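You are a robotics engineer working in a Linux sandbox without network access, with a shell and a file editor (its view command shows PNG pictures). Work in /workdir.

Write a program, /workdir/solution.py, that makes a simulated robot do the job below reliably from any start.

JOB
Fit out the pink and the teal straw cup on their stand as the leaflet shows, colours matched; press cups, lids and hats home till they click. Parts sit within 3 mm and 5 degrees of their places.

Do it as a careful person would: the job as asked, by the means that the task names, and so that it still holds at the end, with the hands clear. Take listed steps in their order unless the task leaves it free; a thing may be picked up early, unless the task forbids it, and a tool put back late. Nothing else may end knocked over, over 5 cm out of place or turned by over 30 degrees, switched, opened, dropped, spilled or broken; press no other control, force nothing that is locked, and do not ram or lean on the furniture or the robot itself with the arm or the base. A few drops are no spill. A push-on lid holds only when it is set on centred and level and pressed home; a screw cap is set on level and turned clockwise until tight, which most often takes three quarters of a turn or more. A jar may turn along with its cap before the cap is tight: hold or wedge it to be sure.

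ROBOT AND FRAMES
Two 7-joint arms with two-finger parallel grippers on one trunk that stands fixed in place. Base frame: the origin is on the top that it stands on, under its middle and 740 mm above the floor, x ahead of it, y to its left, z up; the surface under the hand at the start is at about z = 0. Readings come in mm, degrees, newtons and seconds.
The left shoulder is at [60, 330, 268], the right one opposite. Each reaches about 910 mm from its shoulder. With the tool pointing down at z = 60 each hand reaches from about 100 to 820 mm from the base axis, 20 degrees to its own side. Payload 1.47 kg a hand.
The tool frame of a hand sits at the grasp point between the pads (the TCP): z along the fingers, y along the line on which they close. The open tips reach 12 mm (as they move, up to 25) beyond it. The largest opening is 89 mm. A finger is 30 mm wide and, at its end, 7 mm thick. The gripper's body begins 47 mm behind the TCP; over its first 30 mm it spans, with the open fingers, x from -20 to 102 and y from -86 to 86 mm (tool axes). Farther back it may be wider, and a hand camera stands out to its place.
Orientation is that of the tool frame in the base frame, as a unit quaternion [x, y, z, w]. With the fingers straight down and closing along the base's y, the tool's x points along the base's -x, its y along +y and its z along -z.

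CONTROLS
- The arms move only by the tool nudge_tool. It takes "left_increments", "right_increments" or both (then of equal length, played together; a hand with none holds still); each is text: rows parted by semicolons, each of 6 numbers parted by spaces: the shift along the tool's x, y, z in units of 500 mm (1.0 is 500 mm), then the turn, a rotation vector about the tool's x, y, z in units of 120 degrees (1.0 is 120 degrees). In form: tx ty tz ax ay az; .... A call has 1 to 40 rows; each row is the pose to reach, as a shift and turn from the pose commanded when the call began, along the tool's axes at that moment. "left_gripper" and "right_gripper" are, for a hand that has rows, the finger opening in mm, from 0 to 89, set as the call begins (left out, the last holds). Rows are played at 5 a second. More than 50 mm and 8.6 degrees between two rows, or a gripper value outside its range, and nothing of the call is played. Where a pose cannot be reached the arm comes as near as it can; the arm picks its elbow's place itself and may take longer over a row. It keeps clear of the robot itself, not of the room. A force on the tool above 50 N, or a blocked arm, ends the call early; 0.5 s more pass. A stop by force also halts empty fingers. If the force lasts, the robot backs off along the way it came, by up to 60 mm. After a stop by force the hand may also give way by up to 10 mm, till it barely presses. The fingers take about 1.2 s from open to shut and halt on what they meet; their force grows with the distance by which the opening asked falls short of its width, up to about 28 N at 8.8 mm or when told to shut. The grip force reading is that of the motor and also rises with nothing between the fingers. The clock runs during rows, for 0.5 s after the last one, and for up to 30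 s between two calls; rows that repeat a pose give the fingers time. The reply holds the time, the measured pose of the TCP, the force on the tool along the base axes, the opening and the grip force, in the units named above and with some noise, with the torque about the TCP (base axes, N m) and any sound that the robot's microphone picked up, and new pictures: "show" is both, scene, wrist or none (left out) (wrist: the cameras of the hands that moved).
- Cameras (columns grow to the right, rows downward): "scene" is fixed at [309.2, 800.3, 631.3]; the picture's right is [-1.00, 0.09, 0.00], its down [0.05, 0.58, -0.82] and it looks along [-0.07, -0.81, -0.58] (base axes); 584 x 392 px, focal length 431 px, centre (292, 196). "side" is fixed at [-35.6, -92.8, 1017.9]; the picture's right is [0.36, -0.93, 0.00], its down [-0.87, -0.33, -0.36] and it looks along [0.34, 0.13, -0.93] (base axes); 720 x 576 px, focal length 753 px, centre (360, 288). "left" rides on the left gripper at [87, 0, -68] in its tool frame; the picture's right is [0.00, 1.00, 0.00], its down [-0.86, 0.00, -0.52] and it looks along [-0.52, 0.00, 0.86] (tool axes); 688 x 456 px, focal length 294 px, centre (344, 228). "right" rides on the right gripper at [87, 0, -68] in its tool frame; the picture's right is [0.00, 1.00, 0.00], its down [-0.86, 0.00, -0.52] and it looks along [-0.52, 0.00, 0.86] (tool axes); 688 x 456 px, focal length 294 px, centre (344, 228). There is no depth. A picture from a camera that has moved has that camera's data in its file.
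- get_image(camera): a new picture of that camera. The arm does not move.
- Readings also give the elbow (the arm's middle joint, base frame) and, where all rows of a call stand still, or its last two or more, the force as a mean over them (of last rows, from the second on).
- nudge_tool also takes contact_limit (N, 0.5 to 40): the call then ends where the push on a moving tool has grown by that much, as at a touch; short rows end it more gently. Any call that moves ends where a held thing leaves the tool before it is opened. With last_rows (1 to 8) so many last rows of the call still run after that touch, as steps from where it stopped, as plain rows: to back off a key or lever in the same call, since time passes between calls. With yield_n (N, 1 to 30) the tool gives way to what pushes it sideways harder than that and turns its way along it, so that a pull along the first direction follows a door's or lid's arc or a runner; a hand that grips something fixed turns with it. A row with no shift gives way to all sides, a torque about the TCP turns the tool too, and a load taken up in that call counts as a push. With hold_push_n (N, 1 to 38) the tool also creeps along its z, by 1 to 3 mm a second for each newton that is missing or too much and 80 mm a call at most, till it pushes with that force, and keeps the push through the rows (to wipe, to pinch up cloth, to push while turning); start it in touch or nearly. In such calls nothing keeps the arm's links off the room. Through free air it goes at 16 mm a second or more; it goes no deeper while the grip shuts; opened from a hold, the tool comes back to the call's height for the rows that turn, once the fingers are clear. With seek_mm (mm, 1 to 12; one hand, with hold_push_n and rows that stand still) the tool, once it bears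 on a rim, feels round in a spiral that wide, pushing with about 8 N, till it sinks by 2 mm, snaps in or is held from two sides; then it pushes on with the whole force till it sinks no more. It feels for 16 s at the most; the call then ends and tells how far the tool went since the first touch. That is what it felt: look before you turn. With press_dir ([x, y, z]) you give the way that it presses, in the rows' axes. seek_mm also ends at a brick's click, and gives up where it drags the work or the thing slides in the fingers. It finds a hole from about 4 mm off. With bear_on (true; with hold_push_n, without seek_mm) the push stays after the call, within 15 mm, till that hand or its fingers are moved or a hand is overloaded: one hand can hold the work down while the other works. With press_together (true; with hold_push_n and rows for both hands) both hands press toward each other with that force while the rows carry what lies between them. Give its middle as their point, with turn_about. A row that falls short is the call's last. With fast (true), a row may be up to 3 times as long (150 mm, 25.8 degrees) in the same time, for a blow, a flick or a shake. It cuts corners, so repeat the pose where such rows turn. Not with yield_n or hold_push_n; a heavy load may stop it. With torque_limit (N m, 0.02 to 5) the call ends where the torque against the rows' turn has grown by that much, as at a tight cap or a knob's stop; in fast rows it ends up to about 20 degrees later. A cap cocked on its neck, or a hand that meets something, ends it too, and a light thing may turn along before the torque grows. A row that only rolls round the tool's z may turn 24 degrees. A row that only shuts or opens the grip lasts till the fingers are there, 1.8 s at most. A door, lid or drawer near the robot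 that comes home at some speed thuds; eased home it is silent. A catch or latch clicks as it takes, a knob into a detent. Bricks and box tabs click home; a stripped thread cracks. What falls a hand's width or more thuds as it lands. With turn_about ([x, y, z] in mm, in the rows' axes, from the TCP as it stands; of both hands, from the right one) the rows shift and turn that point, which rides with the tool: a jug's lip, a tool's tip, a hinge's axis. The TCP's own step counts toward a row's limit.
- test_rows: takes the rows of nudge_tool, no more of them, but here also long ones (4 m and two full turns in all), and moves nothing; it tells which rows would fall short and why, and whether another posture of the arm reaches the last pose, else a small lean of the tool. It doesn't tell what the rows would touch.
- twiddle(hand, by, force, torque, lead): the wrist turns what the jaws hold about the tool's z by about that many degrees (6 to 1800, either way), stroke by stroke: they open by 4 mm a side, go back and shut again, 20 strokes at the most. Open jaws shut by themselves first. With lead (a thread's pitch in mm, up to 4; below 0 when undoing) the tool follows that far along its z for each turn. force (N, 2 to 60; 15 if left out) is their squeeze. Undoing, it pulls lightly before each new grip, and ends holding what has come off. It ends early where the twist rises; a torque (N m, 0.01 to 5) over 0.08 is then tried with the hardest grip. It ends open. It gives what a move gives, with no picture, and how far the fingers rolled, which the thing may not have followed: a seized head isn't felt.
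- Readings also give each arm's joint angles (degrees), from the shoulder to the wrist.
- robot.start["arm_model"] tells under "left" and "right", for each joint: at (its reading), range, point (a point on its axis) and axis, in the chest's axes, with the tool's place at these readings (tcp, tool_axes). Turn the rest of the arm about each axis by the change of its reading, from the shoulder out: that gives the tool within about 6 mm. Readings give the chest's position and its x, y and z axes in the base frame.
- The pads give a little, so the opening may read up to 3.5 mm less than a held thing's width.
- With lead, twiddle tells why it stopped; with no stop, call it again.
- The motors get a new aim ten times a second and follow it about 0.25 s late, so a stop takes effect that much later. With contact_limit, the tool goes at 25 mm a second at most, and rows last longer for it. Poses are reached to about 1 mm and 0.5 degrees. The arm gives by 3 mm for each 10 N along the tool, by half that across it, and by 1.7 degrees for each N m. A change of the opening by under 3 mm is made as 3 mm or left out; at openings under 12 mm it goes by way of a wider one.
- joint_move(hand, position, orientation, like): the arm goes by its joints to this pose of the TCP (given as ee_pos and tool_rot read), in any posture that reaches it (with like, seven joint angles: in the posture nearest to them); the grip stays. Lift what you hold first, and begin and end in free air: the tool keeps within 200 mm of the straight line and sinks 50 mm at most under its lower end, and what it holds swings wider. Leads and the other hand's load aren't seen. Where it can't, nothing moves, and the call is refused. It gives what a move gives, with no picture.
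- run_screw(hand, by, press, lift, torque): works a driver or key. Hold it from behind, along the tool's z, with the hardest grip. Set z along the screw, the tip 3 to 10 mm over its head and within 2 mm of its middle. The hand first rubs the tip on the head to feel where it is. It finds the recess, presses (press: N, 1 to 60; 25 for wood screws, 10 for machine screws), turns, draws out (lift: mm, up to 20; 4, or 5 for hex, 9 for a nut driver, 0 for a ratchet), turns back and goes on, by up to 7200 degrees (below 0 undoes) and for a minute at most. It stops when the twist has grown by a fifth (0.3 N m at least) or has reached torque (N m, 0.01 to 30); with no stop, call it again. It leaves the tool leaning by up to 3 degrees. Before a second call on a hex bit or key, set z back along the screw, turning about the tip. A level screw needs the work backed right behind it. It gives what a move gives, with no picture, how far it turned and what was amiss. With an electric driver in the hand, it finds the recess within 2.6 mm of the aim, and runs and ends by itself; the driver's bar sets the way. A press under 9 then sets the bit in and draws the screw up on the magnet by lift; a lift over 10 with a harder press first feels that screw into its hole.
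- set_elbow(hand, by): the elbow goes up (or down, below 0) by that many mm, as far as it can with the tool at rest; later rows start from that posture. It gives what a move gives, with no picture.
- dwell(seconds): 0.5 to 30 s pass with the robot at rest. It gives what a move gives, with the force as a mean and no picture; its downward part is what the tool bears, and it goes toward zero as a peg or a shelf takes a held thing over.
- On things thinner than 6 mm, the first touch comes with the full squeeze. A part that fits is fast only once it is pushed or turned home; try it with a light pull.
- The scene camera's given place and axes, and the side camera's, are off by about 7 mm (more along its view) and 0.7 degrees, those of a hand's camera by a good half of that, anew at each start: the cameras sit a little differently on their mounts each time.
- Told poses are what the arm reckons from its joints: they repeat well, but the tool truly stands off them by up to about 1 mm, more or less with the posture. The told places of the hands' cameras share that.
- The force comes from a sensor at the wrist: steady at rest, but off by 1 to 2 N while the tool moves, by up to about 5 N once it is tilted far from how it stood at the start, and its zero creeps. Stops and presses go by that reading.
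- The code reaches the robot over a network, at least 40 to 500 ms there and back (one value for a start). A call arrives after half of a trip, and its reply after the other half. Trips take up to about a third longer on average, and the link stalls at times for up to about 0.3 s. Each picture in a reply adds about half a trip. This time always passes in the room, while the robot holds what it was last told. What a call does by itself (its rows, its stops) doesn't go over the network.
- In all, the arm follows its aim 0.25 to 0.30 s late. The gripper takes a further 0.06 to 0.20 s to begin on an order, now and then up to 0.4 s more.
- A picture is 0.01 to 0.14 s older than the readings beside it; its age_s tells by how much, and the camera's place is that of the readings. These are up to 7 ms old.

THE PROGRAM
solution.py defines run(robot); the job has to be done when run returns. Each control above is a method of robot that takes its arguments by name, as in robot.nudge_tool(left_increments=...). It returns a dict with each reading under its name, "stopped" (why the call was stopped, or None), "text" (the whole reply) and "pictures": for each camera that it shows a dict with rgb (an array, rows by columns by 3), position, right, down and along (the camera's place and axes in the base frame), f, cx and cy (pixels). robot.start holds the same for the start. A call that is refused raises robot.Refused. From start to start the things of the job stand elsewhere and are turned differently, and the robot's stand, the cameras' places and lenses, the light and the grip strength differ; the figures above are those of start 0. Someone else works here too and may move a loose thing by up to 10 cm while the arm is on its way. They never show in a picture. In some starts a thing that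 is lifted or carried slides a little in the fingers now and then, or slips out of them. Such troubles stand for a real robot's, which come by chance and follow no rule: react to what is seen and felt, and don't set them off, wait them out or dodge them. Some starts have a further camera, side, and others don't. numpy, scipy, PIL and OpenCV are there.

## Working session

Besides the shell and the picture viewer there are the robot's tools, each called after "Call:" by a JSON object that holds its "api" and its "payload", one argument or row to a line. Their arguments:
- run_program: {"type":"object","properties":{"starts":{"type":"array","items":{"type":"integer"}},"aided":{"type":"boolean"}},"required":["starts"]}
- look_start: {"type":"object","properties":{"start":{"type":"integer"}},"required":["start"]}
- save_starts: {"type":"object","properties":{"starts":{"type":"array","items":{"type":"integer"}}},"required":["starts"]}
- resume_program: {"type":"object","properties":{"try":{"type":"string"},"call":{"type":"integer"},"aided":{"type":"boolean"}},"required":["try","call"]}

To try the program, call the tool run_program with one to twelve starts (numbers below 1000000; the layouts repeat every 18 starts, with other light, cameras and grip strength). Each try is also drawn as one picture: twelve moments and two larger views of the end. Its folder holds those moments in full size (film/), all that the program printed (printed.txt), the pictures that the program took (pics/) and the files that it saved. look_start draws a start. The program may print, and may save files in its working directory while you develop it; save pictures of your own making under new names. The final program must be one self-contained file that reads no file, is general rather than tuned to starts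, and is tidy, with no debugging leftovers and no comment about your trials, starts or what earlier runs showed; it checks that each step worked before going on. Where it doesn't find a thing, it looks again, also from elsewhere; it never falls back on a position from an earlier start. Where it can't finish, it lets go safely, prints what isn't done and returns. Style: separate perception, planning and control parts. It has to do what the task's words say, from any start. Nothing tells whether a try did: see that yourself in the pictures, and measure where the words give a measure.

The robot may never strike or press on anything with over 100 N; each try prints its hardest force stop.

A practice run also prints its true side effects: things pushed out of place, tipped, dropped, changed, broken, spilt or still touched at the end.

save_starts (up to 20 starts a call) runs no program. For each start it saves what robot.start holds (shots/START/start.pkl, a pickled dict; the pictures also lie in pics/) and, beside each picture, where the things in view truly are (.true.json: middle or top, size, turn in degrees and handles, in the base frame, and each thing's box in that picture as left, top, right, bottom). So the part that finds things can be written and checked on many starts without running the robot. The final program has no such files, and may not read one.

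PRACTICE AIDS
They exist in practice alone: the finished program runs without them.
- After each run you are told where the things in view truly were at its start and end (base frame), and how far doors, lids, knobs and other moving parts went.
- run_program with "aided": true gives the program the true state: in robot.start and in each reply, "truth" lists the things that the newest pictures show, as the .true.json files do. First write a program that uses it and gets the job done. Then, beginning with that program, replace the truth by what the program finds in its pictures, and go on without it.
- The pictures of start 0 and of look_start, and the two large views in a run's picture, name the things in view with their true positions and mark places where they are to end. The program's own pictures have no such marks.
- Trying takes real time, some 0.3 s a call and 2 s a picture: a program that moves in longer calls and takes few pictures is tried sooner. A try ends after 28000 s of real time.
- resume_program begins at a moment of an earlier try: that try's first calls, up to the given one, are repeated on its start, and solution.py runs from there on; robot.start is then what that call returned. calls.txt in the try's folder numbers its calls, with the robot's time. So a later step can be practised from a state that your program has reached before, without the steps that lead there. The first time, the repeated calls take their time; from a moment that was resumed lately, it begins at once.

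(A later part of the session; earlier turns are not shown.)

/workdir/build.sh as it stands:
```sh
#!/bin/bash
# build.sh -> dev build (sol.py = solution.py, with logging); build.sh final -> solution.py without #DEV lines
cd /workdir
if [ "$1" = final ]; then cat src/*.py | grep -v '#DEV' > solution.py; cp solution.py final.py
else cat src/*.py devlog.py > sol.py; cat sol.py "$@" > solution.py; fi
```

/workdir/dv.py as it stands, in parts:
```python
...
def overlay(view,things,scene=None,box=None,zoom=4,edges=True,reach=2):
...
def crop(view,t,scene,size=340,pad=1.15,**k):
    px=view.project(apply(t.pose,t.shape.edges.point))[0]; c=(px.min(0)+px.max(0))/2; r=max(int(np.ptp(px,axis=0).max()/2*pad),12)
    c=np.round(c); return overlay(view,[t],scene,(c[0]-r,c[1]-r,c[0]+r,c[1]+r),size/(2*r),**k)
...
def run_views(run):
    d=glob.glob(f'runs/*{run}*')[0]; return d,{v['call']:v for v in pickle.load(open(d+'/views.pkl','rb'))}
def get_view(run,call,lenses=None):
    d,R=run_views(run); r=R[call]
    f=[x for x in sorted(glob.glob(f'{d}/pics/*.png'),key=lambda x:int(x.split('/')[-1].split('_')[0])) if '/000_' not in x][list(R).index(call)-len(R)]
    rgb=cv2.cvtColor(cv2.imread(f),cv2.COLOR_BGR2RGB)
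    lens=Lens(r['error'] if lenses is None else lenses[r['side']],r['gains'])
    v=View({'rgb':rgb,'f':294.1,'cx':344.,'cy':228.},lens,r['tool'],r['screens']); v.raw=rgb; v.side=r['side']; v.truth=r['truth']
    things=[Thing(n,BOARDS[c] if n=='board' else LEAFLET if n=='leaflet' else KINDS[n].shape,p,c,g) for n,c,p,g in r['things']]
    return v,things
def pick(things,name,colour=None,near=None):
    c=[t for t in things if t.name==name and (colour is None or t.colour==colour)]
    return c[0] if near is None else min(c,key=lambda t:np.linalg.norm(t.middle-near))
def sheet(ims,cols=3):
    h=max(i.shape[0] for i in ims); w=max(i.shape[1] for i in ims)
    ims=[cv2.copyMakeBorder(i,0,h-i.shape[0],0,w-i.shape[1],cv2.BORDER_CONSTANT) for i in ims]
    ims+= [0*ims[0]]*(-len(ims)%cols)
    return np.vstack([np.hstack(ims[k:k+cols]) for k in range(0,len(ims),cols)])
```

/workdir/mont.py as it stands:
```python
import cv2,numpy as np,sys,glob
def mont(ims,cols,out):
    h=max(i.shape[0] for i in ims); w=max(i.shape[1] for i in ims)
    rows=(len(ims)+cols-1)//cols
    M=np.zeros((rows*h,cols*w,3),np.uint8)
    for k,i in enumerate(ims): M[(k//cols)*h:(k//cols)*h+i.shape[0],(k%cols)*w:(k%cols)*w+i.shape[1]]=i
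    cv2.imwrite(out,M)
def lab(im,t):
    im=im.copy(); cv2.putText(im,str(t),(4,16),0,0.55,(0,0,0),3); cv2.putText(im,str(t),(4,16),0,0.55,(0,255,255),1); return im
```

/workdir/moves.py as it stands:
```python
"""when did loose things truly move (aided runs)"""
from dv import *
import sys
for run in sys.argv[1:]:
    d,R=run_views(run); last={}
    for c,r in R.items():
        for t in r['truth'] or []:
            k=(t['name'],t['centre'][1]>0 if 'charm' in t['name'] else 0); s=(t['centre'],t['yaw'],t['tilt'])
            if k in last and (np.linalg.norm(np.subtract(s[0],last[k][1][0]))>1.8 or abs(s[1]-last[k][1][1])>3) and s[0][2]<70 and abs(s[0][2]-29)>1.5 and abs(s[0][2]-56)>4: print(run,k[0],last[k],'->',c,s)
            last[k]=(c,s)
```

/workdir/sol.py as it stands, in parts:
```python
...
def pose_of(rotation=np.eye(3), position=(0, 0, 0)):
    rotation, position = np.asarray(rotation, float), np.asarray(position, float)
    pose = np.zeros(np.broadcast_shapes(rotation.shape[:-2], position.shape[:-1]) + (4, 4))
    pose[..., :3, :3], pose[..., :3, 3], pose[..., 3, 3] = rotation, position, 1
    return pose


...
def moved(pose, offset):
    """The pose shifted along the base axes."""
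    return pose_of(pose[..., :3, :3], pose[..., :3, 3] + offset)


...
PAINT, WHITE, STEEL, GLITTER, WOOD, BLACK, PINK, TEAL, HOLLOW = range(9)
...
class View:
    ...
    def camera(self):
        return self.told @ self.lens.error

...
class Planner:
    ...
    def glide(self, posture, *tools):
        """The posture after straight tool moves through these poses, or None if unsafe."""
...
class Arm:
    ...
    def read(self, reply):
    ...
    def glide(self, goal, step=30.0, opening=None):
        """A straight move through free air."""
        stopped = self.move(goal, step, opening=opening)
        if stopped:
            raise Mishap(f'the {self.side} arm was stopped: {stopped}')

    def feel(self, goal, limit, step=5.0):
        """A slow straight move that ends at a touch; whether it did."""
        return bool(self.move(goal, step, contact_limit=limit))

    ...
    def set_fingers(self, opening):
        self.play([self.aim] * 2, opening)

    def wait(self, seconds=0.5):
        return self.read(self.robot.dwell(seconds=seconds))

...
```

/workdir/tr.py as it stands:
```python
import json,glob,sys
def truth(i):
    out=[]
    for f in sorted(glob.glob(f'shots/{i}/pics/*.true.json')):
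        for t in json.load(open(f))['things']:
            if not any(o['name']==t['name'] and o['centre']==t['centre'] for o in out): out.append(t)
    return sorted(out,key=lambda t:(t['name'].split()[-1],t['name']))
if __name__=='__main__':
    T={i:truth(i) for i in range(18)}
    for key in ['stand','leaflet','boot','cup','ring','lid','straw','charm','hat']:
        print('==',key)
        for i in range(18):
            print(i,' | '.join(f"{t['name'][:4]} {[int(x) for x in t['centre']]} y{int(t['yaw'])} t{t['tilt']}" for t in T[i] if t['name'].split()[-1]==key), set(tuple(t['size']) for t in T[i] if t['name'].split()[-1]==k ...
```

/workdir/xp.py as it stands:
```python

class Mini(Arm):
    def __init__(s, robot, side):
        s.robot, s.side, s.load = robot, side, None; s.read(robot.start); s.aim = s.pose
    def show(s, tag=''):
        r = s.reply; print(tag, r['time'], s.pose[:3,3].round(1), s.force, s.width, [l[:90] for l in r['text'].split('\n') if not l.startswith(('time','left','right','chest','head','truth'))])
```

```bash
cd /workdir; cat > t.py <<'E'
from dv import *
d,R=run_views('014_start16')
print([c for c in R if 360<c<372 or 680<c<710])
ims=[]
for c in (366,368):
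    v,th=get_view('014_start16',c)
    lid=pick(th,'lid',PINK)
    ims.append(crop(v,lid,th,size=500,pad=1.6))
    ims.append(crop(v,lid,th,size=500,pad=1.6,edges=False)*0+overlay(v,[],th,None,1)[:500,:500].shape[0]*0)
    ims.pop()
v,th=get_view('014_start16',372)
lid=pick(th,'lid',PINK)
for c in (366,368):
    v,_=get_view('014_start16',c)
    ims.append(crop(v,lid,th,size=500,pad=1.6))
cv2.imwrite('v/a.png',sheet(ims,2))
E
python t.py
```

```text
[366, 368, 684, 690, 692, 695, 697, 704, 706]
```

View /workdir/v/a.png

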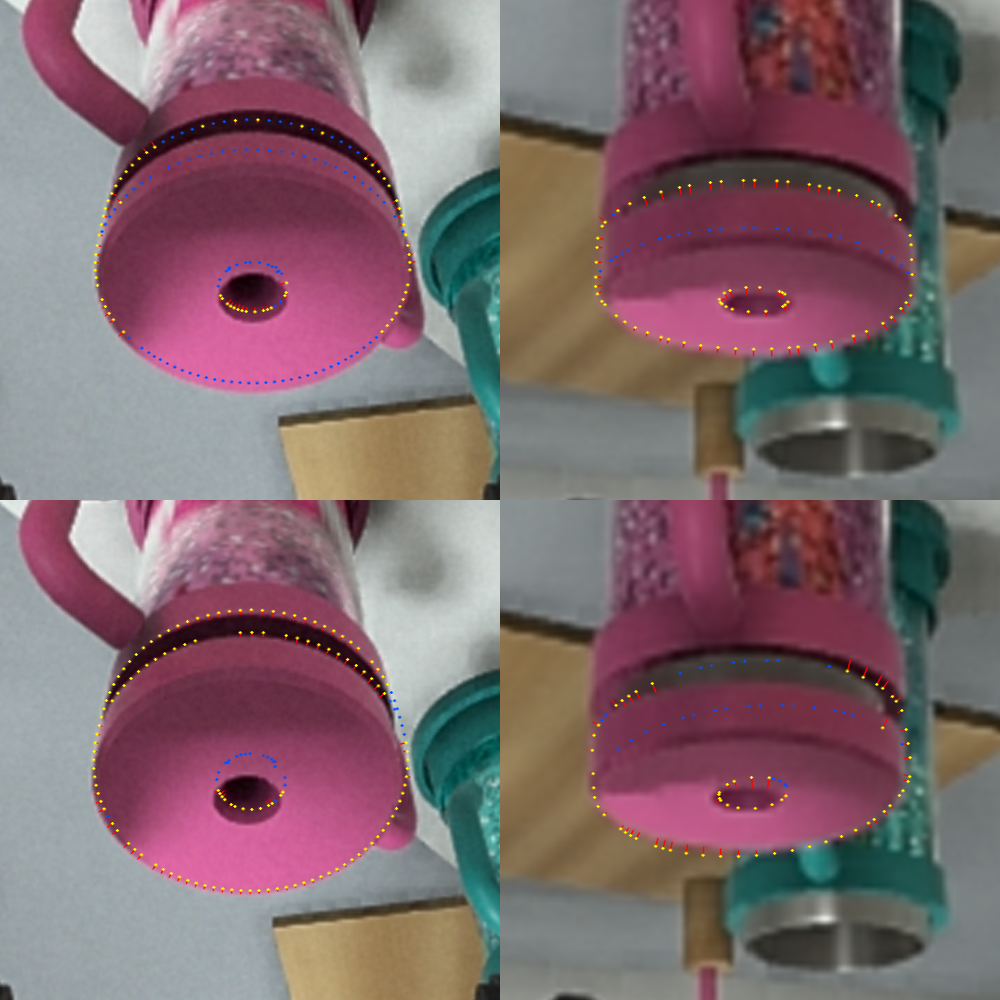

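```bash
cd /workdir; cat > t.py <<'E'
from dv import *
ims=[]
for c,c2 in ((684,690),(690,695),(692,695),(704,706),(706,706)):
    v,_=get_view('014_start16',c)
    _,th=get_view('014_start16',c2)
    hat=pick(th,'hat',TEAL)
    ims.append(crop(v,hat,th,size=400,pad=2.2))
v,th=get_view('014_start16',673)
ims.append(crop(v,pick(th,'hat',TEAL),th,size=400,pad=2.2))
cv2.imwrite('v/a.png',sheet(ims,3))
E
python t.py; grep -E '^#(67[3-9]|680) ' runs/014_start16/replies.txt | cut -c1-260
```

```text
#673 get_image {'camera': 'left'}  
#674 nudge_tool {'left_increments': '1 rows to [-0.4, 0.3, 5.3, -0.3, 0.1, 0.2]'} 1321.2 [198.4, 426.5, 49.5] [0.2, 0.5, -0.9] [-0.14, 0.03, 0.03] 37.2 0.1  []
#675 nudge_tool {'contact_limit': 5.0, 'left_increments': '9 rows to [0.0, -0.0, 40.0, 0.0, 0.0, -0.0]'} 1324.0 [179.8, 397.8, 29.3] [0.2, 0.8, -0.7] [-0.13, 0.01, 0.04] 37.2 0.0  []
#676 dwell {'seconds': 0.5} 1325.6 [180.1, 397.9, 29.3] [0.0, 0.5, -0.7] [-0.11, 0.01, 0.05] 37.2 0.1  []
#677 nudge_tool {'left_increments': '2 rows to [0.0, 0.0, 0.0, 0.0, 0.0, 0.0]', 'left_gripper': 9.0} 1327.6 [180.1, 397.9, 29.2] [0.0, 0.8, -0.6] [-0.13, 0.01, 0.06] 17.2 21.6  []
#678 dwell {'seconds': 0.5} 1329.0 [180.1, 397.9, 29.2] [0.1, 0.6, -0.5] [-0.1, 0.0, 0.04] 17.2 21.6  []
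#679 nudge_tool {'contact_limit': 14, 'left_increments': '10 rows to [43.1, -0.0, -25.4, 0.0, 0.0, 0.0]'} 1332.1 [180.2, 397.6, 79.4] [0.1, 0.3, -0.8] [-0.11, 0.01, 0.01] 17.2 21.7  []
#680 nudge_tool {'left_increments': '4 rows to [86.5, -0.0, -50.9, 0.0, 0.0, 0.0]'} 1334.0 [179.3, 397.7, 178.9] [0.1, 0.5, -1.2] [-0.17, 0.04, 0.03] 17.2 21.5  []
```

View /workdir/v/a.png

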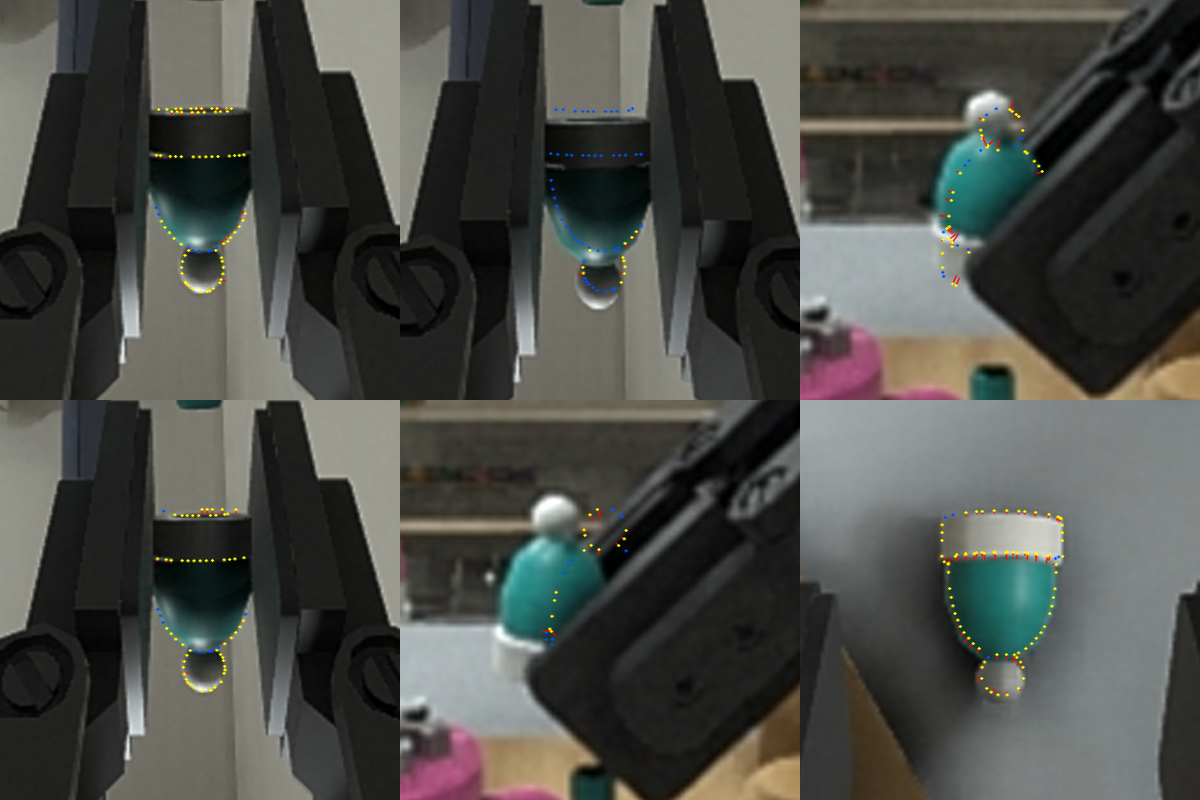

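```bash
cd /workdir; cat > x1.py <<'E'

def run(robot):
    a = Mini.__new__(Mini); a.robot, a.side, a.load, a.clicked = robot, 'right', None, False
    a.read(robot.start); a.aim = a.pose; a.show('start')
    a.set_fingers(62)
    T = pose_of(a.aim[:3,:3], (275.0, 116.0, 143.5))
    a.glide(moved(T, Z*25)); a.show(a.feel(T, 4))
    a.set_fingers(37); a.wait(); a.show('shut')
    for k in range(1):
        a.show(a.feel(moved(a.aim, -Z*14), 26, 2)); a.wait(); a.show()
    a.glide(moved(a.aim, Z*((a.pose-a.aim)[2,3]))); a.show('ease')
    a.set_fingers(58); a.show('open'); a.glide(moved(a.aim, Z*40)); a.show()
E
./build.sh xp.py x1.py; grep -n '^164' runs/014_start16/calls.txt | cut -c1-200; sed -n 160,168p runs/014_start16/calls.txt | cut -c1-160
```

```text
164:164 356.1 s joint_move
160 348.9 s joint_move
161 350.5 s nudge_tool
162 352.3 s nudge_tool
163 354.4 s joint_move
164 356.1 s joint_move
165 358.6 s nudge_tool
166 362.2 s nudge_tool
167 363.6 s dwell
168 365.2 s nudge_tool
```

Call:
{"api": "resume_program", "payload": {
  "try": "014_start16",
  "call": 164,
  "aided": true
}}

```text
start 16: the program ran to its end; ended at 373 s after 10 calls; force stops 0; side effects: none; picture: runs/015_start16/film.png
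truly, at the start (base frame, mm): white cup stand middle [302.0, 54.0, 13.0], turned -65.0 degrees; pink cup boot middle [238.0, -153.0, 21.0], turned -100.0 degrees; pink handle ring middle [402.0, -206.0, 40.0], turned -100.0 degrees; pink straw middle [383.0, -345.0, 91.0], turned -100.0 degrees; snowflake charm middle [221.0, -226.0, 21.0], turned -100.0 degrees; teal cup boot middle [243.0, 255.0, 21.0], turned -90.0 degrees; teal handle ring middle [413.0, 280.0, 40.0], turned -90.0 degrees; teal straw middle [418.0, 420.0, 91.0], turned -90.0 degrees; snowflake charm middle [238.0, 330.0, 21.0], turned -90.0 degrees; pink glitter cup middle [313.0, -292.0, 35.0], turned -7.0 degrees; pink cup lid middle [309.0, -211.0, 17.0], turned -100.0 degrees; pink straw hat middle [208.0, -300.0, 22.0], turned -100.0 degrees; teal glitter cup middle [333.0, 405.0, 66.0], turned -90.0 degrees; teal cup lid middle [323.0, 300.0, 17.0], turned -90.0 degrees; teal straw hat middle [180.0, 396.0, 7.0], turned 153.0 degrees; pink parts board middle [309.0, -241.0, 32.0], turned -100.0 degrees
truly, at the end (base frame, mm): white cup stand middle [302.0, 54.0, 13.0], turned -65.0 degrees; pink cup boot middle [273.0, 115.0, 29.0], turned -107.0 degrees; pink handle ring middle [402.0, -206.0, 40.0], turned -100.0 degrees; pink straw middle [383.0, -345.0, 91.0], turned -100.0 degrees; snowflake charm middle [221.0, -226.0, 21.0], turned -100.0 degrees; teal cup boot middle [331.0, -8.0, 29.0], turned -125.0 degrees; teal handle ring middle [413.0, 280.0, 40.0], turned -90.0 degrees; teal straw middle [418.0, 420.0, 91.0], turned -90.0 degrees; snowflake charm middle [238.0, 330.0, 21.0], turned -90.0 degrees; pink glitter cup middle [273.0, 115.0, 78.0], turned -91.0 degrees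; pink cup lid middle [310.0, -210.0, 17.0], turned -100.0 degrees; pink straw hat middle [208.0, -300.0, 22.0], turned -100.0 degrees; teal glitter cup middle [333.0, 405.0, 66.0], turned -90.0 degrees; teal cup lid middle [323.0, 300.0, 17.0], turned -90.0 degrees; teal straw hat middle [180.0, 396.0, 7.0], turned 153.0 degrees; teal parts board middle [328.0, 330.0, 32.0], turned -90.0 degrees
start 356.1 [276.5 115.4 186.5] [0.4 0.  0.6] 41.7 []
False 361.2 [275.6 115.9 143.3] [0.6 0.4 0.5] 61.5 []
shut 364.8 [275.5 115.8 143.3] [0.6 0.5 0.7] 47.9 []
False 367.3 [276.5 118.6 140.7] [-2.3 -4.5 20.7] 47.9 ['heard: snap']
 368.7 [276.4 118.6 140.7] [-2.2 -4.  20.6] 47.9 []
ease 370.0 [275.1 116.2 141. ] [0.8 0.7 1.5] 47.9 []
open 371.6 [274.8 115.7 140.5] [0.2 0.1 0.2] 57.6 []
 373.0 [274.9 116.1 180.5] [0.7 0.2 0.3] 57.6 []
```

```bash
cd /workdir; cat tplan.py | head -50; ls shots; for s in 9 3 4; do grep -vE ' still | held ' runs/014_start$s/dev.txt | cut -c1-230 | grep -E 'TROUBLE|GRASP|REFUSED|search|pushed|pressed|END'; done
```

```text
"""offline grasp planning over the truth of all layouts"""
from dv import *
from tr import truth
from fake import Fake
import sys
def world_of(i):
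    T=truth(i); things=[]
    for t in T:
        x=from_truth(t)
        if x is not None:
            if t['tilt']>1: x.pose=shift(*t['centre'])@turn(Z,t['yaw'])@turn(X,t['tilt'])@shift(*-x.shape.middle)
            things.append(x)
    for c,side in ((PINK,1),(TEAL,-1)):
        st=[t for t in things if t.name=='straw' and t.colour==c][0]; ch=min([t for t in things if t.name=='charm'],key=lambda t:np.linalg.norm(t.middle-st.middle))
        d=st.middle-ch.middle; yaw=np.degrees(np.arctan2(d[1],d[0])-np.arctan2(-90*side,180))
        things.append(Thing('board',BOARDS[c],shift(*st.middle[:2],0)@turn(Z,yaw)@shift(-90,90*side),c))
    l=([t for t in T if 'leaflet' in t['name']]+[{'centre':[560,0,133],'yaw':-90}])[0]
    things.append(Thing('leaflet',LEAFLET,shift(*l['centre'])@turn(Z,wrapped(l['yaw'],90))@turn(Y,-62)@shift(-150)))
    return things
if __name__=='__main__':
  for i in map(int,sys.argv[1:]):
    job=Job(Fake(i,M)); W=job.world; W.things=world_of(i); W.safe_height=125
    job.stand=[t for t in W.things if t.name=='stand'][0]; job.stacks={c:{'stand':job.stand} for c in COLOURS}
    W.right_wall=min(-485,min(t.pose[1,3] for t in W.things if t.name=='board')-300)
    for t in W.things:
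        if t.name in KINDS: steady(t)
    for kind in PARTS:
        for c in COLOURS:
            w,h=[job.workers[s] for s in (('right','left') if c==PINK else ('left','right'))]
            h.park(); part=job.part_for(kind,c); t0=time.time()
            goals=job.place_of(kind,c)@turn(Z,np.arange(0,360,kind.period or 15))
            try:
                g=GraspPlanner(w.planner,part,goals,kind.entry).best(); t=part.pose@g.hold; u=g.goal@g.hold; t1=time.time()-t0
                w.go(g.way); w.arm.opening=g.pinch.width; part.grip=inverse(g.hold); w.arm.load=part; w.arm.glide(t)
                way=w.planner.way_down(g.place_posture,[moved(u,Z*(kind.entry+HOVER)),u],laden_spheres(g.pinch.width,part)); w.go(way)
                w.arm.stroke=(-kind.entry-HOVER,0,50); mouth=apply(g.goal,[Z*kind.entry])[0]
                try:
                    h.go_any(h.planner.sidelong(mouth,[(w.arm.pose@CAMERA_MOUNT)[:3,3]],(part,*job.stacks[c].values()))); e=(h.arm.pose@CAMERA_MOUNT)[:3,3]-mouth
                    sv=f'eye d{np.linalg.norm(e):.0f} el{90-degrees_between(e,Z):.0f} apart{degrees_between(e,(w.arm.pose@CAMERA_MOUNT)[:3,3]-mouth):.0f}'
                except NoWay as e: sv='NOVIEW '+str(e)
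                print(i,kind.name,COLOUR_NAMES[c],f'tilt{degrees_between(t[:3,2],-Z):.0f}/{degrees_between(u[:3,2],-Z):.0f} cost {g.cost:.1f} w{g.pinch.width} o{g.opening:.0f}',inverse(g.hold)[:3,3].round(1),sv,f'{t1:.1f}s {time.time()-t0:.1f}s',flush=True)
                part.pose=g.goal
            except NoWay as e:
                print(i,kind.name,COLOUR_NAMES[c],'NOWAY',e,np.degrees(w.arm.posture).round(),w.arm.pose[:3,3].round(),w.planner.gaps(np.linspace(w.arm.posture,way.posture,15)).round(),w.planner.arm_gaps(np.linspace(w.arm.posture,way.posture,15)).round(),np.degrees(way.posture).round(),way.tool[:3,3],flush=True); part.pose=goals[0]
            w.arm.load=None; part.grip=None; w.arm.stroke=(0,); job.stacks[c][kind.name]=part
            w.arm.glide(moved(w.arm.aim,Z*50))
0
1
10
11
12
13
14
15
16
17
2
3
4
5
6
7
8
9
#25 search 16 16
#26 === GRASP <bootp [254.0, -141.4, 20.8] t0.0 h-0>  cost 3.9 w59.6 open78 lean 15/15 grip [-15.0, -0.0, 33.8] cpu 46
#61 === GRASP <boott [345.8, 335.5, 20.6] t0.0 h-0>  cost 3.6 w59.6 open78 lean 15/15 grip [15.0, -0.0, 33.8] cpu 51
#99 === GRASP <cupp [340.1, -295.3, 66.0] t0.0 h0>  cost 2.4 w53.6 open72 lean 0/0 grip [0.0, 0.0, 93.7] cpu 54
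#131 pushed 1.4 False
#146 pressed -0.6 [0.7, 0.7, 3.0] True
#148 === GRASP <cupt [347.8, 410.8, 65.7] t0.2 h0>  cost 2.4 w53.6 open72 lean 0/0 grip [0.0, -0.0, 93.7] cpu 61
#179 pushed 1.1 False
#194 pressed -0.6 [-1.5, 1.8, 7.6] True
#196 === GRASP <handlesp [424.1, -169.9, 40.9] t0.1 h88>  cost 2.9 w57.9 open76 lean 0/0 grip [0.0, -0.0, 68.8] cpu 63
#233 === GRASP <handlest [420.7, 279.6, 40.4] t0.0 h86>  cost 3.4 w57.9 open76 lean 0/0 grip [0.0, -0.0, 68.8] cpu 66
#256 search [('straw', 7)] <strawt [434.3, 419.5, 90.9] t0.1 h-2>
#256 TROUBLE Mishap('the straw is not where it was')
#256 === GRASP <handlest [420.6, 280.1, 40.5] t0.1 h86>  cost 3.7 w57.9 open76 lean 0/0 grip [0.0, -0.0, 68.8] cpu 69
#291 === GRASP <lidp [338.9, -163.3, 17.6] t0.0 h-0>  cost 2.5 w56.8 open75 lean 0/0 grip [0.0, 0.0, 27.9] cpu 72
#323 pushed 0.2 True
#332 === GRASP <lidt [323.0, 236.2, 16.8] t0.1 h-0>  cost 3.8 w56.8 open75 lean 15/15 grip [11.1, -0.0, 29.0] cpu 77
#361 pushed 0.5 True
#368 === GRASP <strawp [425.1, -309.9, 90.1] t0.2 h0>  cost 1.7 w8 open26 lean 0/0 grip [0.0, -0.0, 156.9] cpu 80
#403 === GRASP <strawt [434.3, 419.5, 90.9] t0.1 h-0>  cost 1.4 w8 open26 lean 0/0 grip [0.0, -0.0, 156.9] cpu 82
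#496 TROUBLE Mishap('the straw does not go in')
#561 === GRASP <charm [247.7, -215.6, 20.8] t0.0 h28>  cost 8.4 w37.9 open56 lean 0/0 grip [0.0, -0.0, 26.0] cpu 90
#595 TROUBLE NoWay('no way to take the charm')
#595 TROUBLE NoWay('no way to take the charm')
#595 TROUBLE NoWay('no way to take the charm')
#595 TROUBLE NoWay('no way to take the charm')
#595 TROUBLE NoWay('no way to take the charm')
#595 TROUBLE NoWay('no way to take the charm')
#595 TROUBLE NoWay('no way to take the charm')
#595 TROUBLE NoWay('no way to take the charm')
#596 END cpu 108
#24 search 16 16
#25 === GRASP <bootp [243.1, -195.0, 20.8] t0.0 h-0>  cost 4.2 w59.6 open78 lean 30/30 grip [19.2, 0.0, 32.8] cpu 49
#61 === GRASP <boott [225.3, 256.8, 21.0] t0.0 h0>  cost 4.3 w59.6 open78 lean 30/30 grip [19.2, -0.0, 32.8] cpu 61
#101 === GRASP <cupp [329.8, -303.1, 35.3] t88.9 h-9>  cost 6.5 w53.6 open72 lean 32/60 grip [-43.5, 0.0, 42.8] cpu 77
#122 search [('cup', 6)] <cupp [322.5, -347.6, 33.9] t89.4 h80>
#122 TROUBLE Mishap('the cup is not where it was')
#122 === GRASP <cupp [322.5, -347.6, 33.9] t90.0 h-10>  cost 7.7 w53.6 open72 lean 21/75 grip [-69.7, -0.0, 34.1] cpu 92
#157 pushed 0.2 False
#172 pressed -0.2 [0.0, -0.5, 0.1] True
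#174 === GRASP <cupt [321.8, 364.7, 35.7] t89.1 h42>  cost 5.4 w53.6 open72 lean 46/45 grip [-36.2, 0.0, 54.7] cpu 116
#206 pushed 1.7 False
#222 pressed -1.0 [-0.6, -0.4, 3.0] True
#224 === GRASP <handlesp [414.0, -219.8, 41.3] t0.1 h90>  cost 2.9 w57.9 open76 lean 0/0 grip [0.0, -0.0, 68.8] cpu 118
#259 === GRASP <handlest [319.9, 178.2, 31.5] t5.6 h162>  cost 2.4 w57.9 open76 lean 6/0 grip [0.0, -0.0, 67.3] cpu 121
#295 === GRASP <lidp [329.6, -217.1, 17.7] t0.1 h0>  cost 3.8 w56.8 open75 lean 15/15 grip [11.1, 0.0, 29.0] cpu 129
#310 TROUBLE Mishap('the fingers shut to 47 mm on the lid')
#310 === GRASP <lidp [328.7, -216.8, 18.0] t0.0 h0>  cost 2.4 w56.8 open75 lean 0/0 grip [0.0, -0.0, 27.9] cpu 130
#332 search [('lid', 6)] <lidp [262.0, -189.7, 16.9] t0.5 h-9>
#332 TROUBLE Mishap('the lid is not where it was')
#333 === GRASP <lidp [262.0, -189.7, 16.9] t0.0 h0>  cost 3.6 w56.8 open75 lean 15/15 grip [-11.1, 0.0, 29.0] cpu 134
#364 pushed 1.0 True
#371 === GRASP <lidt [314.3, 282.0, 17.3] t0.0 h0>  cost 4.1 w56.8 open75 lean 15/15 grip [11.1, -0.0, 29.0] cpu 141
#407 pushed 0.1 True
#414 === GRASP <strawp [418.2, -360.2, 90.1] t0.1 h0>  cost 3.0 w8 open26 lean 0/0 grip [0.0, 0.0, 156.9] cpu 145
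#453 === GRASP <strawt [434.9, 379.9, 90.8] t0.1 h-0>  cost 2.8 w8 open26 lean 0/0 grip [0.0, 0.0, 156.9] cpu 148
#496 TROUBLE NoWay('no way to take the charm')
#496 TROUBLE NoWay('no way to take the charm')
#496 TROUBLE NoWay('no way to take the charm')
#496 TROUBLE NoWay('no way to take the charm')
#496 TROUBLE NoWay('no way to take the charm')
#496 TROUBLE NoWay('no way to take the charm')
#496 TROUBLE NoWay('no way to take the charm')
#496 TROUBLE NoWay('no way to take the charm')
#498 END cpu 173
#24 search 16 16
#25 === GRASP <bootp [428.0, -166.4, 21.2] t0.0 h0>  cost 2.9 w59.6 open78 lean 0/0 grip [0.0, -0.0, 33.4] cpu 39
#60 pushed 4.1 False
#69 === GRASP <boott [244.2, 204.3, 20.2] t0.0 h0>  cost 3.7 w59.6 open78 lean 30/30 grip [19.2, -0.0, 32.8] cpu 51
#104 pushed -0.4 False
#112 === GRASP <cupp [331.0, -347.7, 65.3] t0.1 h0>  cost 3.4 w53.6 open72 lean 0/0 grip [0.0, 0.0, 93.7] cpu 61
#145 pushed 0.4 False
#160 pressed -0.3 [0.3, 0.0, -0.1] True
#162 === GRASP <cupt [358.7, 358.1, 33.1] t89.7 h-128>  cost 5.8 w53.6 open72 lean 45/45 grip [37.1, -0.0, 51.1] cpu 77
#169 TROUBLE Mishap('the cup has moved')
#169 === GRASP <cupt [358.9, 352.8, 32.8] t90.0 h53>  cost 5.7 w53.6 open72 lean 45/45 grip [37.1, -0.0, 51.1] cpu 92
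#202 pushed 1.5 False
#217 pressed -0.6 [0.2, 0.1, -0.2] True
#219 === GRASP <handlesp [434.8, -256.1, 22.2] t54.7 h6>  cost 10.5 w57.9 open76 lean 48/15 grip [2.3, -0.0, 67.0] cpu 98
#237 search []
#237 TROUBLE Mishap('the straw is not where it was')
#237 === GRASP <handlesp [435.3, -256.3, 22.3] t54.2 h5>  cost 10.6 w57.9 open76 lean 47/15 grip [-5.3, -0.0, 69.0] cpu 101
#272 === GRASP <handlest [414.0, 229.0, 40.1] t0.0 h90>  cost 3.3 w57.9 open76 lean 0/0 grip [0.0, -0.0, 68.8] cpu 104
#308 === GRASP <lidp [325.7, -274.3, 17.2] t0.1 h0>  cost 3.1 w56.8 open75 lean 15/15 grip [-11.1, 0.0, 29.0] cpu 107
#340 pushed 0.6 True
#347 === GRASP <lidt [323.3, 248.1, 16.1] t0.1 h0>  cost 3.4 w56.8 open75 lean 15/15 grip [11.1, -0.0, 29.0] cpu 112
#379 pushed 0.2 True
#386 === GRASP <strawp [418.2, -357.2, 89.9] t0.4 h-0>  cost 2.6 w8 open26 lean 0/0 grip [0.0, 0.0, 156.9] cpu 123
#422 === GRASP <strawt [419.1, 375.1, 89.6] t0.3 h-0>  cost 2.4 w8 open26 lean 0/0 grip [0.0, 0.0, 156.9] cpu 125
#445 search []
#445 TROUBLE Mishap('the straw is not where it was')
#445 === GRASP <strawt [420.2, 369.6, 89.6] t0.3 h-0>  cost 2.8 w8 open26 lean 0/0 grip [0.0, -0.0, 156.9] cpu 127
#476 pushed 12.7 False
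#483 TROUBLE NoWay('no way to take the charm')
#483 TROUBLE NoWay('no way to take the charm')
#483 TROUBLE NoWay('no way to take the charm')
#483 TROUBLE NoWay('no way to take the charm')
#483 TROUBLE NoWay('no way to take the charm')
#483 TROUBLE NoWay('no way to take the charm')
#483 TROUBLE NoWay('no way to take the charm')
#483 TROUBLE NoWay('no way to take the charm')
#485 END cpu 151
```

```bash
cd /workdir; echo S9; awk -F'[# ]' '$2>=233 && $2<=256' runs/014_start9/dev.txt | grep -E 'straw' | cut -c1-200; awk -F'[# ]' '$2>=403 && $2<=560' runs/014_start9/dev.txt | grep -vE 'still <(stand|charm|hat)' | cut -c1-250; echo S3; awk -F'[# ]' '$2>=295 && $2<=333' runs/014_start3/dev.txt | grep -E 'lid' | cut -c1-200; grep -E '^#(30[3-9]|310) ' runs/014_start3/replies.txt | cut -c1-220; python moves.py 014_start3 014_start4 014_start9 | cut -c1-200
```

```text
S9
#238 still <strawt [443.3, 419.4, 89.7] t0.1 h-19> <strawt [443.3, 419.4, 89.7] t0.1 h-19> [0.00/73]
#256 still <strawp [425.1, -309.9, 90.1] t0.2 h12> <strawp [425.1, -309.9, 90.1] t0.2 h12> [0.00/0]
#256 still <strawt [443.3, 419.4, 89.7] t0.1 h-19> <strawt [440.3, 422.3, 89.7] t0.1 h-19> [0.30/134]
#256 search [('straw', 7)] <strawt [434.3, 419.5, 90.9] t0.1 h-2>
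#256 TROUBLE Mishap('the straw is not where it was')
#403 === GRASP <strawt [434.3, 419.5, 90.9] t0.1 h-0>  cost 1.4 w8 open26 lean 0/0 grip [0.0, -0.0, 156.9] cpu 82
#406 still <strawt [434.3, 419.5, 90.9] t0.1 h-0> <strawt [434.1, 419.2, 90.8] t0.1 h-0> [0.63/102]
#410 still <strawt [434.1, 419.2, 90.8] t0.1 h-0> <strawt [434.0, 419.0, 90.6] t0.1 h-0> [0.63/202]
#422 held [-5.04, -6.78, 0.04, -2.08, 1.55, -0.06] [0.63/74] true [363.0, 126.0, 246.0] t0 y-137.0
#429 held [3.11, 2.33, 0.07, 0.86, -0.85, 0.03] [0.53/172] true [363.0, 126.0, 246.0] t0 y-137.0
#429 lineup <strawt [361.6, 122.9, 245.9] t1.2 h-44> true [363.0, 126.0, 246.0] t0 y-137.0 [0.51/178] [0.67/513] [0.59/432] <lidt [362.1, 127.5, 136.7] t0.0 h-13> true [360.0, 127.0, 136.0] t0 y152.0
#434 held [-0.18, -0.2, 0.24, -0.15, 0.13, -0.03] [0.52/175] true [364.0, 130.0, 246.0] t1 y-137.0
#434 lineup <strawt [362.6, 127.0, 245.8] t0.3 h-44> true [364.0, 130.0, 246.0] t1 y-137.0 [0.52/173] [0.67/527] [0.58/433] <lidt [362.2, 127.7, 136.6] t0.1 h-13> true [360.0, 127.0, 136.0] t0 y152.0
#437 felt 115.1
#443 held [0.05, -0.05, 0.53, -0.1, 0.11, -0.04] [0.51/173] true [364.0, 131.0, 245.0] t2 y-137.0
#443 lineup <strawt [362.1, 127.8, 245.1] t0.1 h-44> true [364.0, 131.0, 245.0] t2 y-137.0 [0.51/174] [0.68/518] [0.57/430] <lidt [361.6, 127.1, 136.8] t0.1 h-13> true [360.0, 127.0, 136.0] t0 y152.0
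#446 felt 114.7
#450 felt 114.7
#454 felt 114.6
#458 felt 114.8
#462 felt 114.7
#466 felt 114.7
#470 felt 114.6
#474 felt 114.8
#478 felt 114.8
#482 felt 114.6
#486 felt 114.8
#490 felt 114.7
#494 felt 114.7
#496 TROUBLE Mishap('the straw does not go in')
#501 held [-1.05, -0.31, -0.59, 0.2, -0.06, -0.04] [0.67/78] true [363.0, 130.0, 246.0] t2 y-136.0
#506 held [0.66, -0.01, 0.47, -0.09, -0.04, -0.03] [0.50/176] true [363.0, 130.0, 246.0] t2 y-136.0
#506 lineup <strawt [360.9, 126.4, 245.4] t0.3 h-44> true [363.0, 130.0, 246.0] t2 y-136.0 [0.50/177] [0.67/534] [0.59/410] <lidt [362.0, 127.1, 136.6] t0.0 h-13> true [361.0, 127.0, 136.0] t0 y152.0
#509 felt 114.7
#515 held [-0.04, -0.23, 0.39, -0.1, 0.06, -0.04] [0.52/175] true [364.0, 130.0, 246.0] t1 y-136.0
#515 lineup <strawt [362.3, 126.7, 246.1] t0.3 h-44> true [364.0, 130.0, 246.0] t1 y-136.0 [0.52/175] [0.67/531] [0.59/414] <lidt [362.2, 127.2, 136.5] t0.1 h-13> true [361.0, 126.0, 136.0] t0 y152.0
#518 felt 114.9
#522 felt 114.9
#526 felt 114.9
#530 felt 115.0
#534 felt 114.9
#538 felt 115.0
#542 felt 115.0
#546 felt 115.1
#550 felt 114.9
#554 felt -0.3
#560 result <strawt [361.6, 128.0, 111.4] t2.5 h-44> true [361.0, 128.0, 113.0] t1 y-135.0 off [-1.62, -1.58, -1.14, 2.26, -1.33, -0.01] [0.50/134]
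S3
#295 === GRASP <lidp [329.6, -217.1, 17.7] t0.1 h0>  cost 3.8 w56.8 open75 lean 15/15 grip [11.1, 0.0, 29.0] cpu 129
#299 still <lidp [329.6, -217.1, 17.7] t0.1 h0> <lidp [328.6, -216.8, 17.9] t0.2 h0> [0.94/144]
#303 still <lidp [328.6, -216.8, 17.9] t0.2 h0> <lidp [328.7, -216.8, 18.0] t0.2 h0> [0.45/304]
#310 TROUBLE Mishap('the fingers shut to 47 mm on the lid')
#310 === GRASP <lidp [328.7, -216.8, 18.0] t0.0 h0>  cost 2.4 w56.8 open75 lean 0/0 grip [0.0, -0.0, 27.9] cpu 130
#314 still <lidp [328.7, -216.8, 18.0] t0.0 h0> <lidp [328.7, -216.8, 18.0] t0.0 h0> [0.00/132]
#332 still <lidp [328.7, -216.8, 18.0] t0.0 h0> <lidp [328.7, -216.8, 18.0] t0.0 h0> [0.00/265]
#332 still <lidt [313.3, 280.8, 17.4] t0.0 h-19> <lidt [314.3, 282.0, 17.3] t0.0 h-19> [0.79/275]
#332 search [('lid', 6)] <lidp [262.0, -189.7, 16.9] t0.5 h-9>
#332 TROUBLE Mishap('the lid is not where it was')
#333 === GRASP <lidp [262.0, -189.7, 16.9] t0.0 h0>  cost 3.6 w56.8 open75 lean 15/15 grip [-11.1, 0.0, 29.0] cpu 134
#303 get_image {'camera': 'right'}  
#304 nudge_tool {'right_increments': '1 rows to [-0.8, -0.9, 4.9, -0.1, 0.0, 0.0]'} 590.7 [334.8, -212.7, 78.4] [0.4, -0.6, -0.5] [0.1, 0.08, -0.02] 74.9 0.1  []
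#305 nudge_tool {'contact_limit': 5.0, 'right_increments': '8 rows to [0.0, 0.0, 40.0, -0.0, -0.0, -0.0]'} 593.2 [325.8, -218.8, 39.6] [0.4, -0.9, -0.3] [0.14, 0.07, -0.03] 74.9 0.1  []
#306 dwell {'seconds': 0.5} 594.6 [326.0, -218.7, 39.9] [0.2, -0.8, -0.3] [0.12, 0.05, -0.02] 74.9 0.0  []
#307 nudge_tool {'right_increments': '2 rows to [0.0, 0.0, 0.0, 0.0, 0.0, 0.0]', 'right_gripper': 46.8} 596.5 [326.1, -218.7, 40.0] [0.4, -0.6, 0.2] [0.11, 0.03, -0.03] 46.7 0.0  []
#308 dwell {'seconds': 0.5} 597.9 [326.1, -218.7, 40.0] [0.4, -0.7, 0.1] [0.12, 0.02, -0.03] 46.7 0.2  []
#309 nudge_tool {'right_increments': '2 rows to [0.0, 0.0, 0.0, 0.0, 0.0, 0.0]', 'right_gripper': 74.8} 599.7 [326.0, -218.7, 39.9] [0.0, -0.7, -0.2] [0.11, 0.02, -0.03] 74.9 0.0  []
#310 nudge_tool {'right_increments': '5 rows to [0.0, 0.0, -45.0, 0.0, 0.0, 0.0]'} 601.6 [335.6, -212.4, 83.4] [0.5, -0.9, -0.4] [0.13, 0.09, -0.04] 74.9 0.1  []
014_start3 pink glitter cup (32, ([329.0, -304.0, 35.0], -8.0, 90)) -> 42 ([321.0, -347.0, 35.0], -100.0, 90)
014_start3 pink cup lid (299, ([329.0, -218.0, 17.0], 11.0, 0)) -> 303 ([263.0, -191.0, 17.0], -1.0, 0)
014_start3 pink cup lid (303, ([263.0, -191.0, 17.0], -1.0, 0)) -> 314 ([262.0, -190.0, 17.0], -6.0, 0)
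014_start4 teal glitter cup (78, ([358.0, 356.0, 35.0], -108.0, 90)) -> 88 ([360.0, 355.0, 35.0], -37.0, 90)
014_start4 snowflake charm (394, ([238.0, -270.0, 21.0], -90.0, 0)) -> 405 ([236.0, -269.0, 21.0], -90.0, 0)
014_start4 pink straw hat (394, ([269.0, -327.0, 15.0], -103.0, 106)) -> 405 ([266.0, -326.0, 15.0], -103.0, 106)
014_start4 pink parts board (394, ([328.0, -270.0, 32.0], -90.0, 0)) -> 439 ([326.0, -268.0, 32.0], -90.0, 0)
014_start9 pink straw hat (33, ([319.0, -234.0, 16.0], 59.0, 107)) -> 43 ([321.0, -236.0, 15.0], 12.0, 106)
```

```bash
cd /workdir; echo S4; awk -F'[# ]' '$2>=25 && $2<=68' runs/014_start4/dev.txt | grep -vE 'still' | cut -c1-250;  grep -E '^#(5[4-9]|6[0-1]) ' runs/014_start4/replies.txt | cut -c1-200; awk -F'[# ]' '($2>=219 && $2<=237) || ($2>=422 && $2<=482)' runs/014_start4/dev.txt | grep -E 'straw|felt|pushed' | cut -c1-250
```

```text
S4
#25 === GRASP <bootp [428.0, -166.4, 21.2] t0.0 h0>  cost 2.9 w59.6 open78 lean 0/0 grip [0.0, -0.0, 33.4] cpu 39
#42 held [-3.54, 7.56, 1.19, 29.18, 14.12, -0.95] [0.66/128] true [302.0, -58.0, 163.0] t32 y-46.0
#49 held [-0.35, 0.44, 0.67, 0.03, -0.01, -0.05] [0.72/179] true [302.0, -58.0, 55.0] t32 y-46.0
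#49 lineup <bootp [302.2, -58.7, 55.5] t32.3 h28> true [302.0, -58.0, 55.0] t32 y-46.0 [0.72/181] [0.69/968] <stand [285.5, 5.1, 12.7] t0.0 h104> true [286.0, 5.0, 13.0] t0 y104.0
#54 held [-0.18, -0.57, -0.04, 0.19, -0.15, 0.01] [0.55/265] true [302.0, -60.0, 56.0] t0 y-50.0
#54 lineup <bootp [302.3, -61.2, 56.4] t0.3 h28> true [302.0, -60.0, 56.0] t0 y-50.0 [0.55/267] [0.60/998] <stand [285.5, 5.3, 12.8] t0.0 h104> true [286.0, 5.0, 13.0] t0 y104.0
#57 felt 4.2
#60 pushed 4.1 False
#66 result <bootp [302.0, -59.6, 29.6] t0.2 h28> true [302.0, -60.0, 29.0] t0 y-50.0 off [-0.5, 1.14, 0.3, 0.16, -0.11, 0.0] [0.55/348]
#54 get_image {'camera': 'left'}  
#55 nudge_tool {'right_increments': '2 rows to [7.2, 1.1, 10.4, 0.2, -0.1, 0.1]'} 99.1 [298.6, -51.0, 62.1] [0.1, 0.1, -0.4] [-0.01, 0.02, 0.0] 58.8 22.7  []
#56 dwell {'seconds': 0.5} 100.2 [298.5, -51.2, 62.2] [0.1, -0.1, -0.5] [0.01, 0.02, 0.01] 58.8 22.0  []
#57 nudge_tool {'contact_limit': 4.0, 'right_increments': '5 rows to [10.7, 0.8, 16.9, -0.0, 0.0, 0.0]'} 101.7 [299.0, -52.2, 52.5] [-0.4, -0.6, 0.5] [-0.01, -0.02, 0.02] 58.8 22.8 STOP stopped in row
#58 nudge_tool {'contact_limit': 10.0, 'right_increments': '6 rows to [6.1, 0.5, 9.5, -0.0, -0.0, -0.0]'} 103.0 [298.9, -52.2, 52.4] [-0.2, -1.0, 1.3] [0.03, 0.01, 0.0] 58.8 22.3 STOP stopped in row 4
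#59 dwell {'seconds': 0.5} 104.2 [298.9, -52.2, 52.4] [0.0, -0.8, 1.2] [0.04, 0.03, -0.01] 58.8 22.2  []
#60 nudge_tool {'right_increments': '1 rows to [0.0, 0.0, 0.0, 0.0, 0.0, 0.0]'} 105.0 [298.9, -52.2, 52.4] [0.0, -0.9, 1.1] [0.04, 0.02, -0.01] 58.8 22.4  []
#61 nudge_tool {'right_increments': '2 rows to [0.0, 0.0, 0.0, 0.0, 0.0, 0.0]', 'right_gripper': 68.6} 106.5 [298.9, -52.2, 52.4] [0.3, -0.2, -0.2] [0.02, 0.04, 0.0] 68.7 0.0  []
#222 still <strawp [417.1, -362.6, 90.1] t0.1 h8> <strawp [414.3, -359.2, 90.1] t0.1 h8> [0.17/105]
#237 still <strawp [417.1, -362.6, 90.1] t0.1 h8> <strawp [420.5, -358.8, 90.2] t0.2 h8> [0.32/194]
#237 TROUBLE Mishap('the straw is not where it was')
#422 === GRASP <strawt [419.1, 375.1, 89.6] t0.3 h-0>  cost 2.4 w8 open26 lean 0/0 grip [0.0, 0.0, 156.9] cpu 125
#427 still <strawt [419.1, 375.1, 89.6] t0.3 h-0> <strawt [420.9, 374.9, 89.6] t0.3 h-0> [0.05/100]
#445 still <strawt [419.1, 375.1, 89.6] t0.3 h-0> <strawt [420.2, 369.6, 89.6] t0.3 h-0> [0.57/218]
#445 TROUBLE Mishap('the straw is not where it was')
#445 === GRASP <strawt [420.2, 369.6, 89.6] t0.3 h-0>  cost 2.8 w8 open26 lean 0/0 grip [0.0, -0.0, 156.9] cpu 127
#448 still <strawt [420.2, 369.6, 89.6] t0.3 h-0> <strawt [419.4, 369.9, 89.4] t0.3 h-0> [0.69/96]
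#452 still <strawt [419.4, 369.9, 89.4] t0.3 h-0> <strawt [419.5, 370.3, 89.1] t0.4 h-0> [0.68/193]
#470 lineup <strawt [269.8, 71.3, 259.7] t0.6 h-45> true [269.0, 71.0, 247.0] t0 y-135.0 [0.44/157] [0.69/448] [0.42/407] <lidt [269.3, 71.9, 136.3] t0.0 h-45> true [270.0, 72.0, 136.0] t0 y-135.0
#473 felt 12.7
#476 pushed 12.7 False
#482 result <strawt [270.2, 71.5, 110.5] t0.5 h-45> true [270.0, 71.0, 113.0] t0 y-133.0 off [0.93, -0.16, -2.14, -0.24, 0.33, 0.0] [0.34/122]
```

```bash
cd /workdir; cat > t.py <<'E'
from dv import *
d,R=run_views('014_start9'); print([c for c in R if 420<c<510])
ims=[]
for c,c2 in ((422,427),(441,501),(443,501)):
    v,th0=get_view('014_start9',c)
    _,th=get_view('014_start9',c2)
    s=pick(th,'straw',TEAL); s.pose=pick(th0,'straw',TEAL).pose if c==422 else get_view('014_start9',443)[1][[t.name=='straw' and t.colour==TEAL for t in get_view('014_start9',443)[1]].index(True)].pose
    print(v.camera[:3,3],s.pose[:3,3])
    ims.append(crop(v,s,th0,size=600,pad=1.2))
cv2.imwrite('v/a.png',sheet(ims,3))
E
python t.py
```

```text
[422, 427, 429, 432, 434, 441, 443, 501, 504, 506]
[419.38584113 190.63308031 390.19349656] [362.99133732 125.56065579 163.40286062]
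[417.94131066 192.59814324 391.57943729] [361.90404302 127.78408543 162.73963225]
[245.14329572 -70.22124507 245.13318138] [361.90404302 127.78408543 162.73963225]
```

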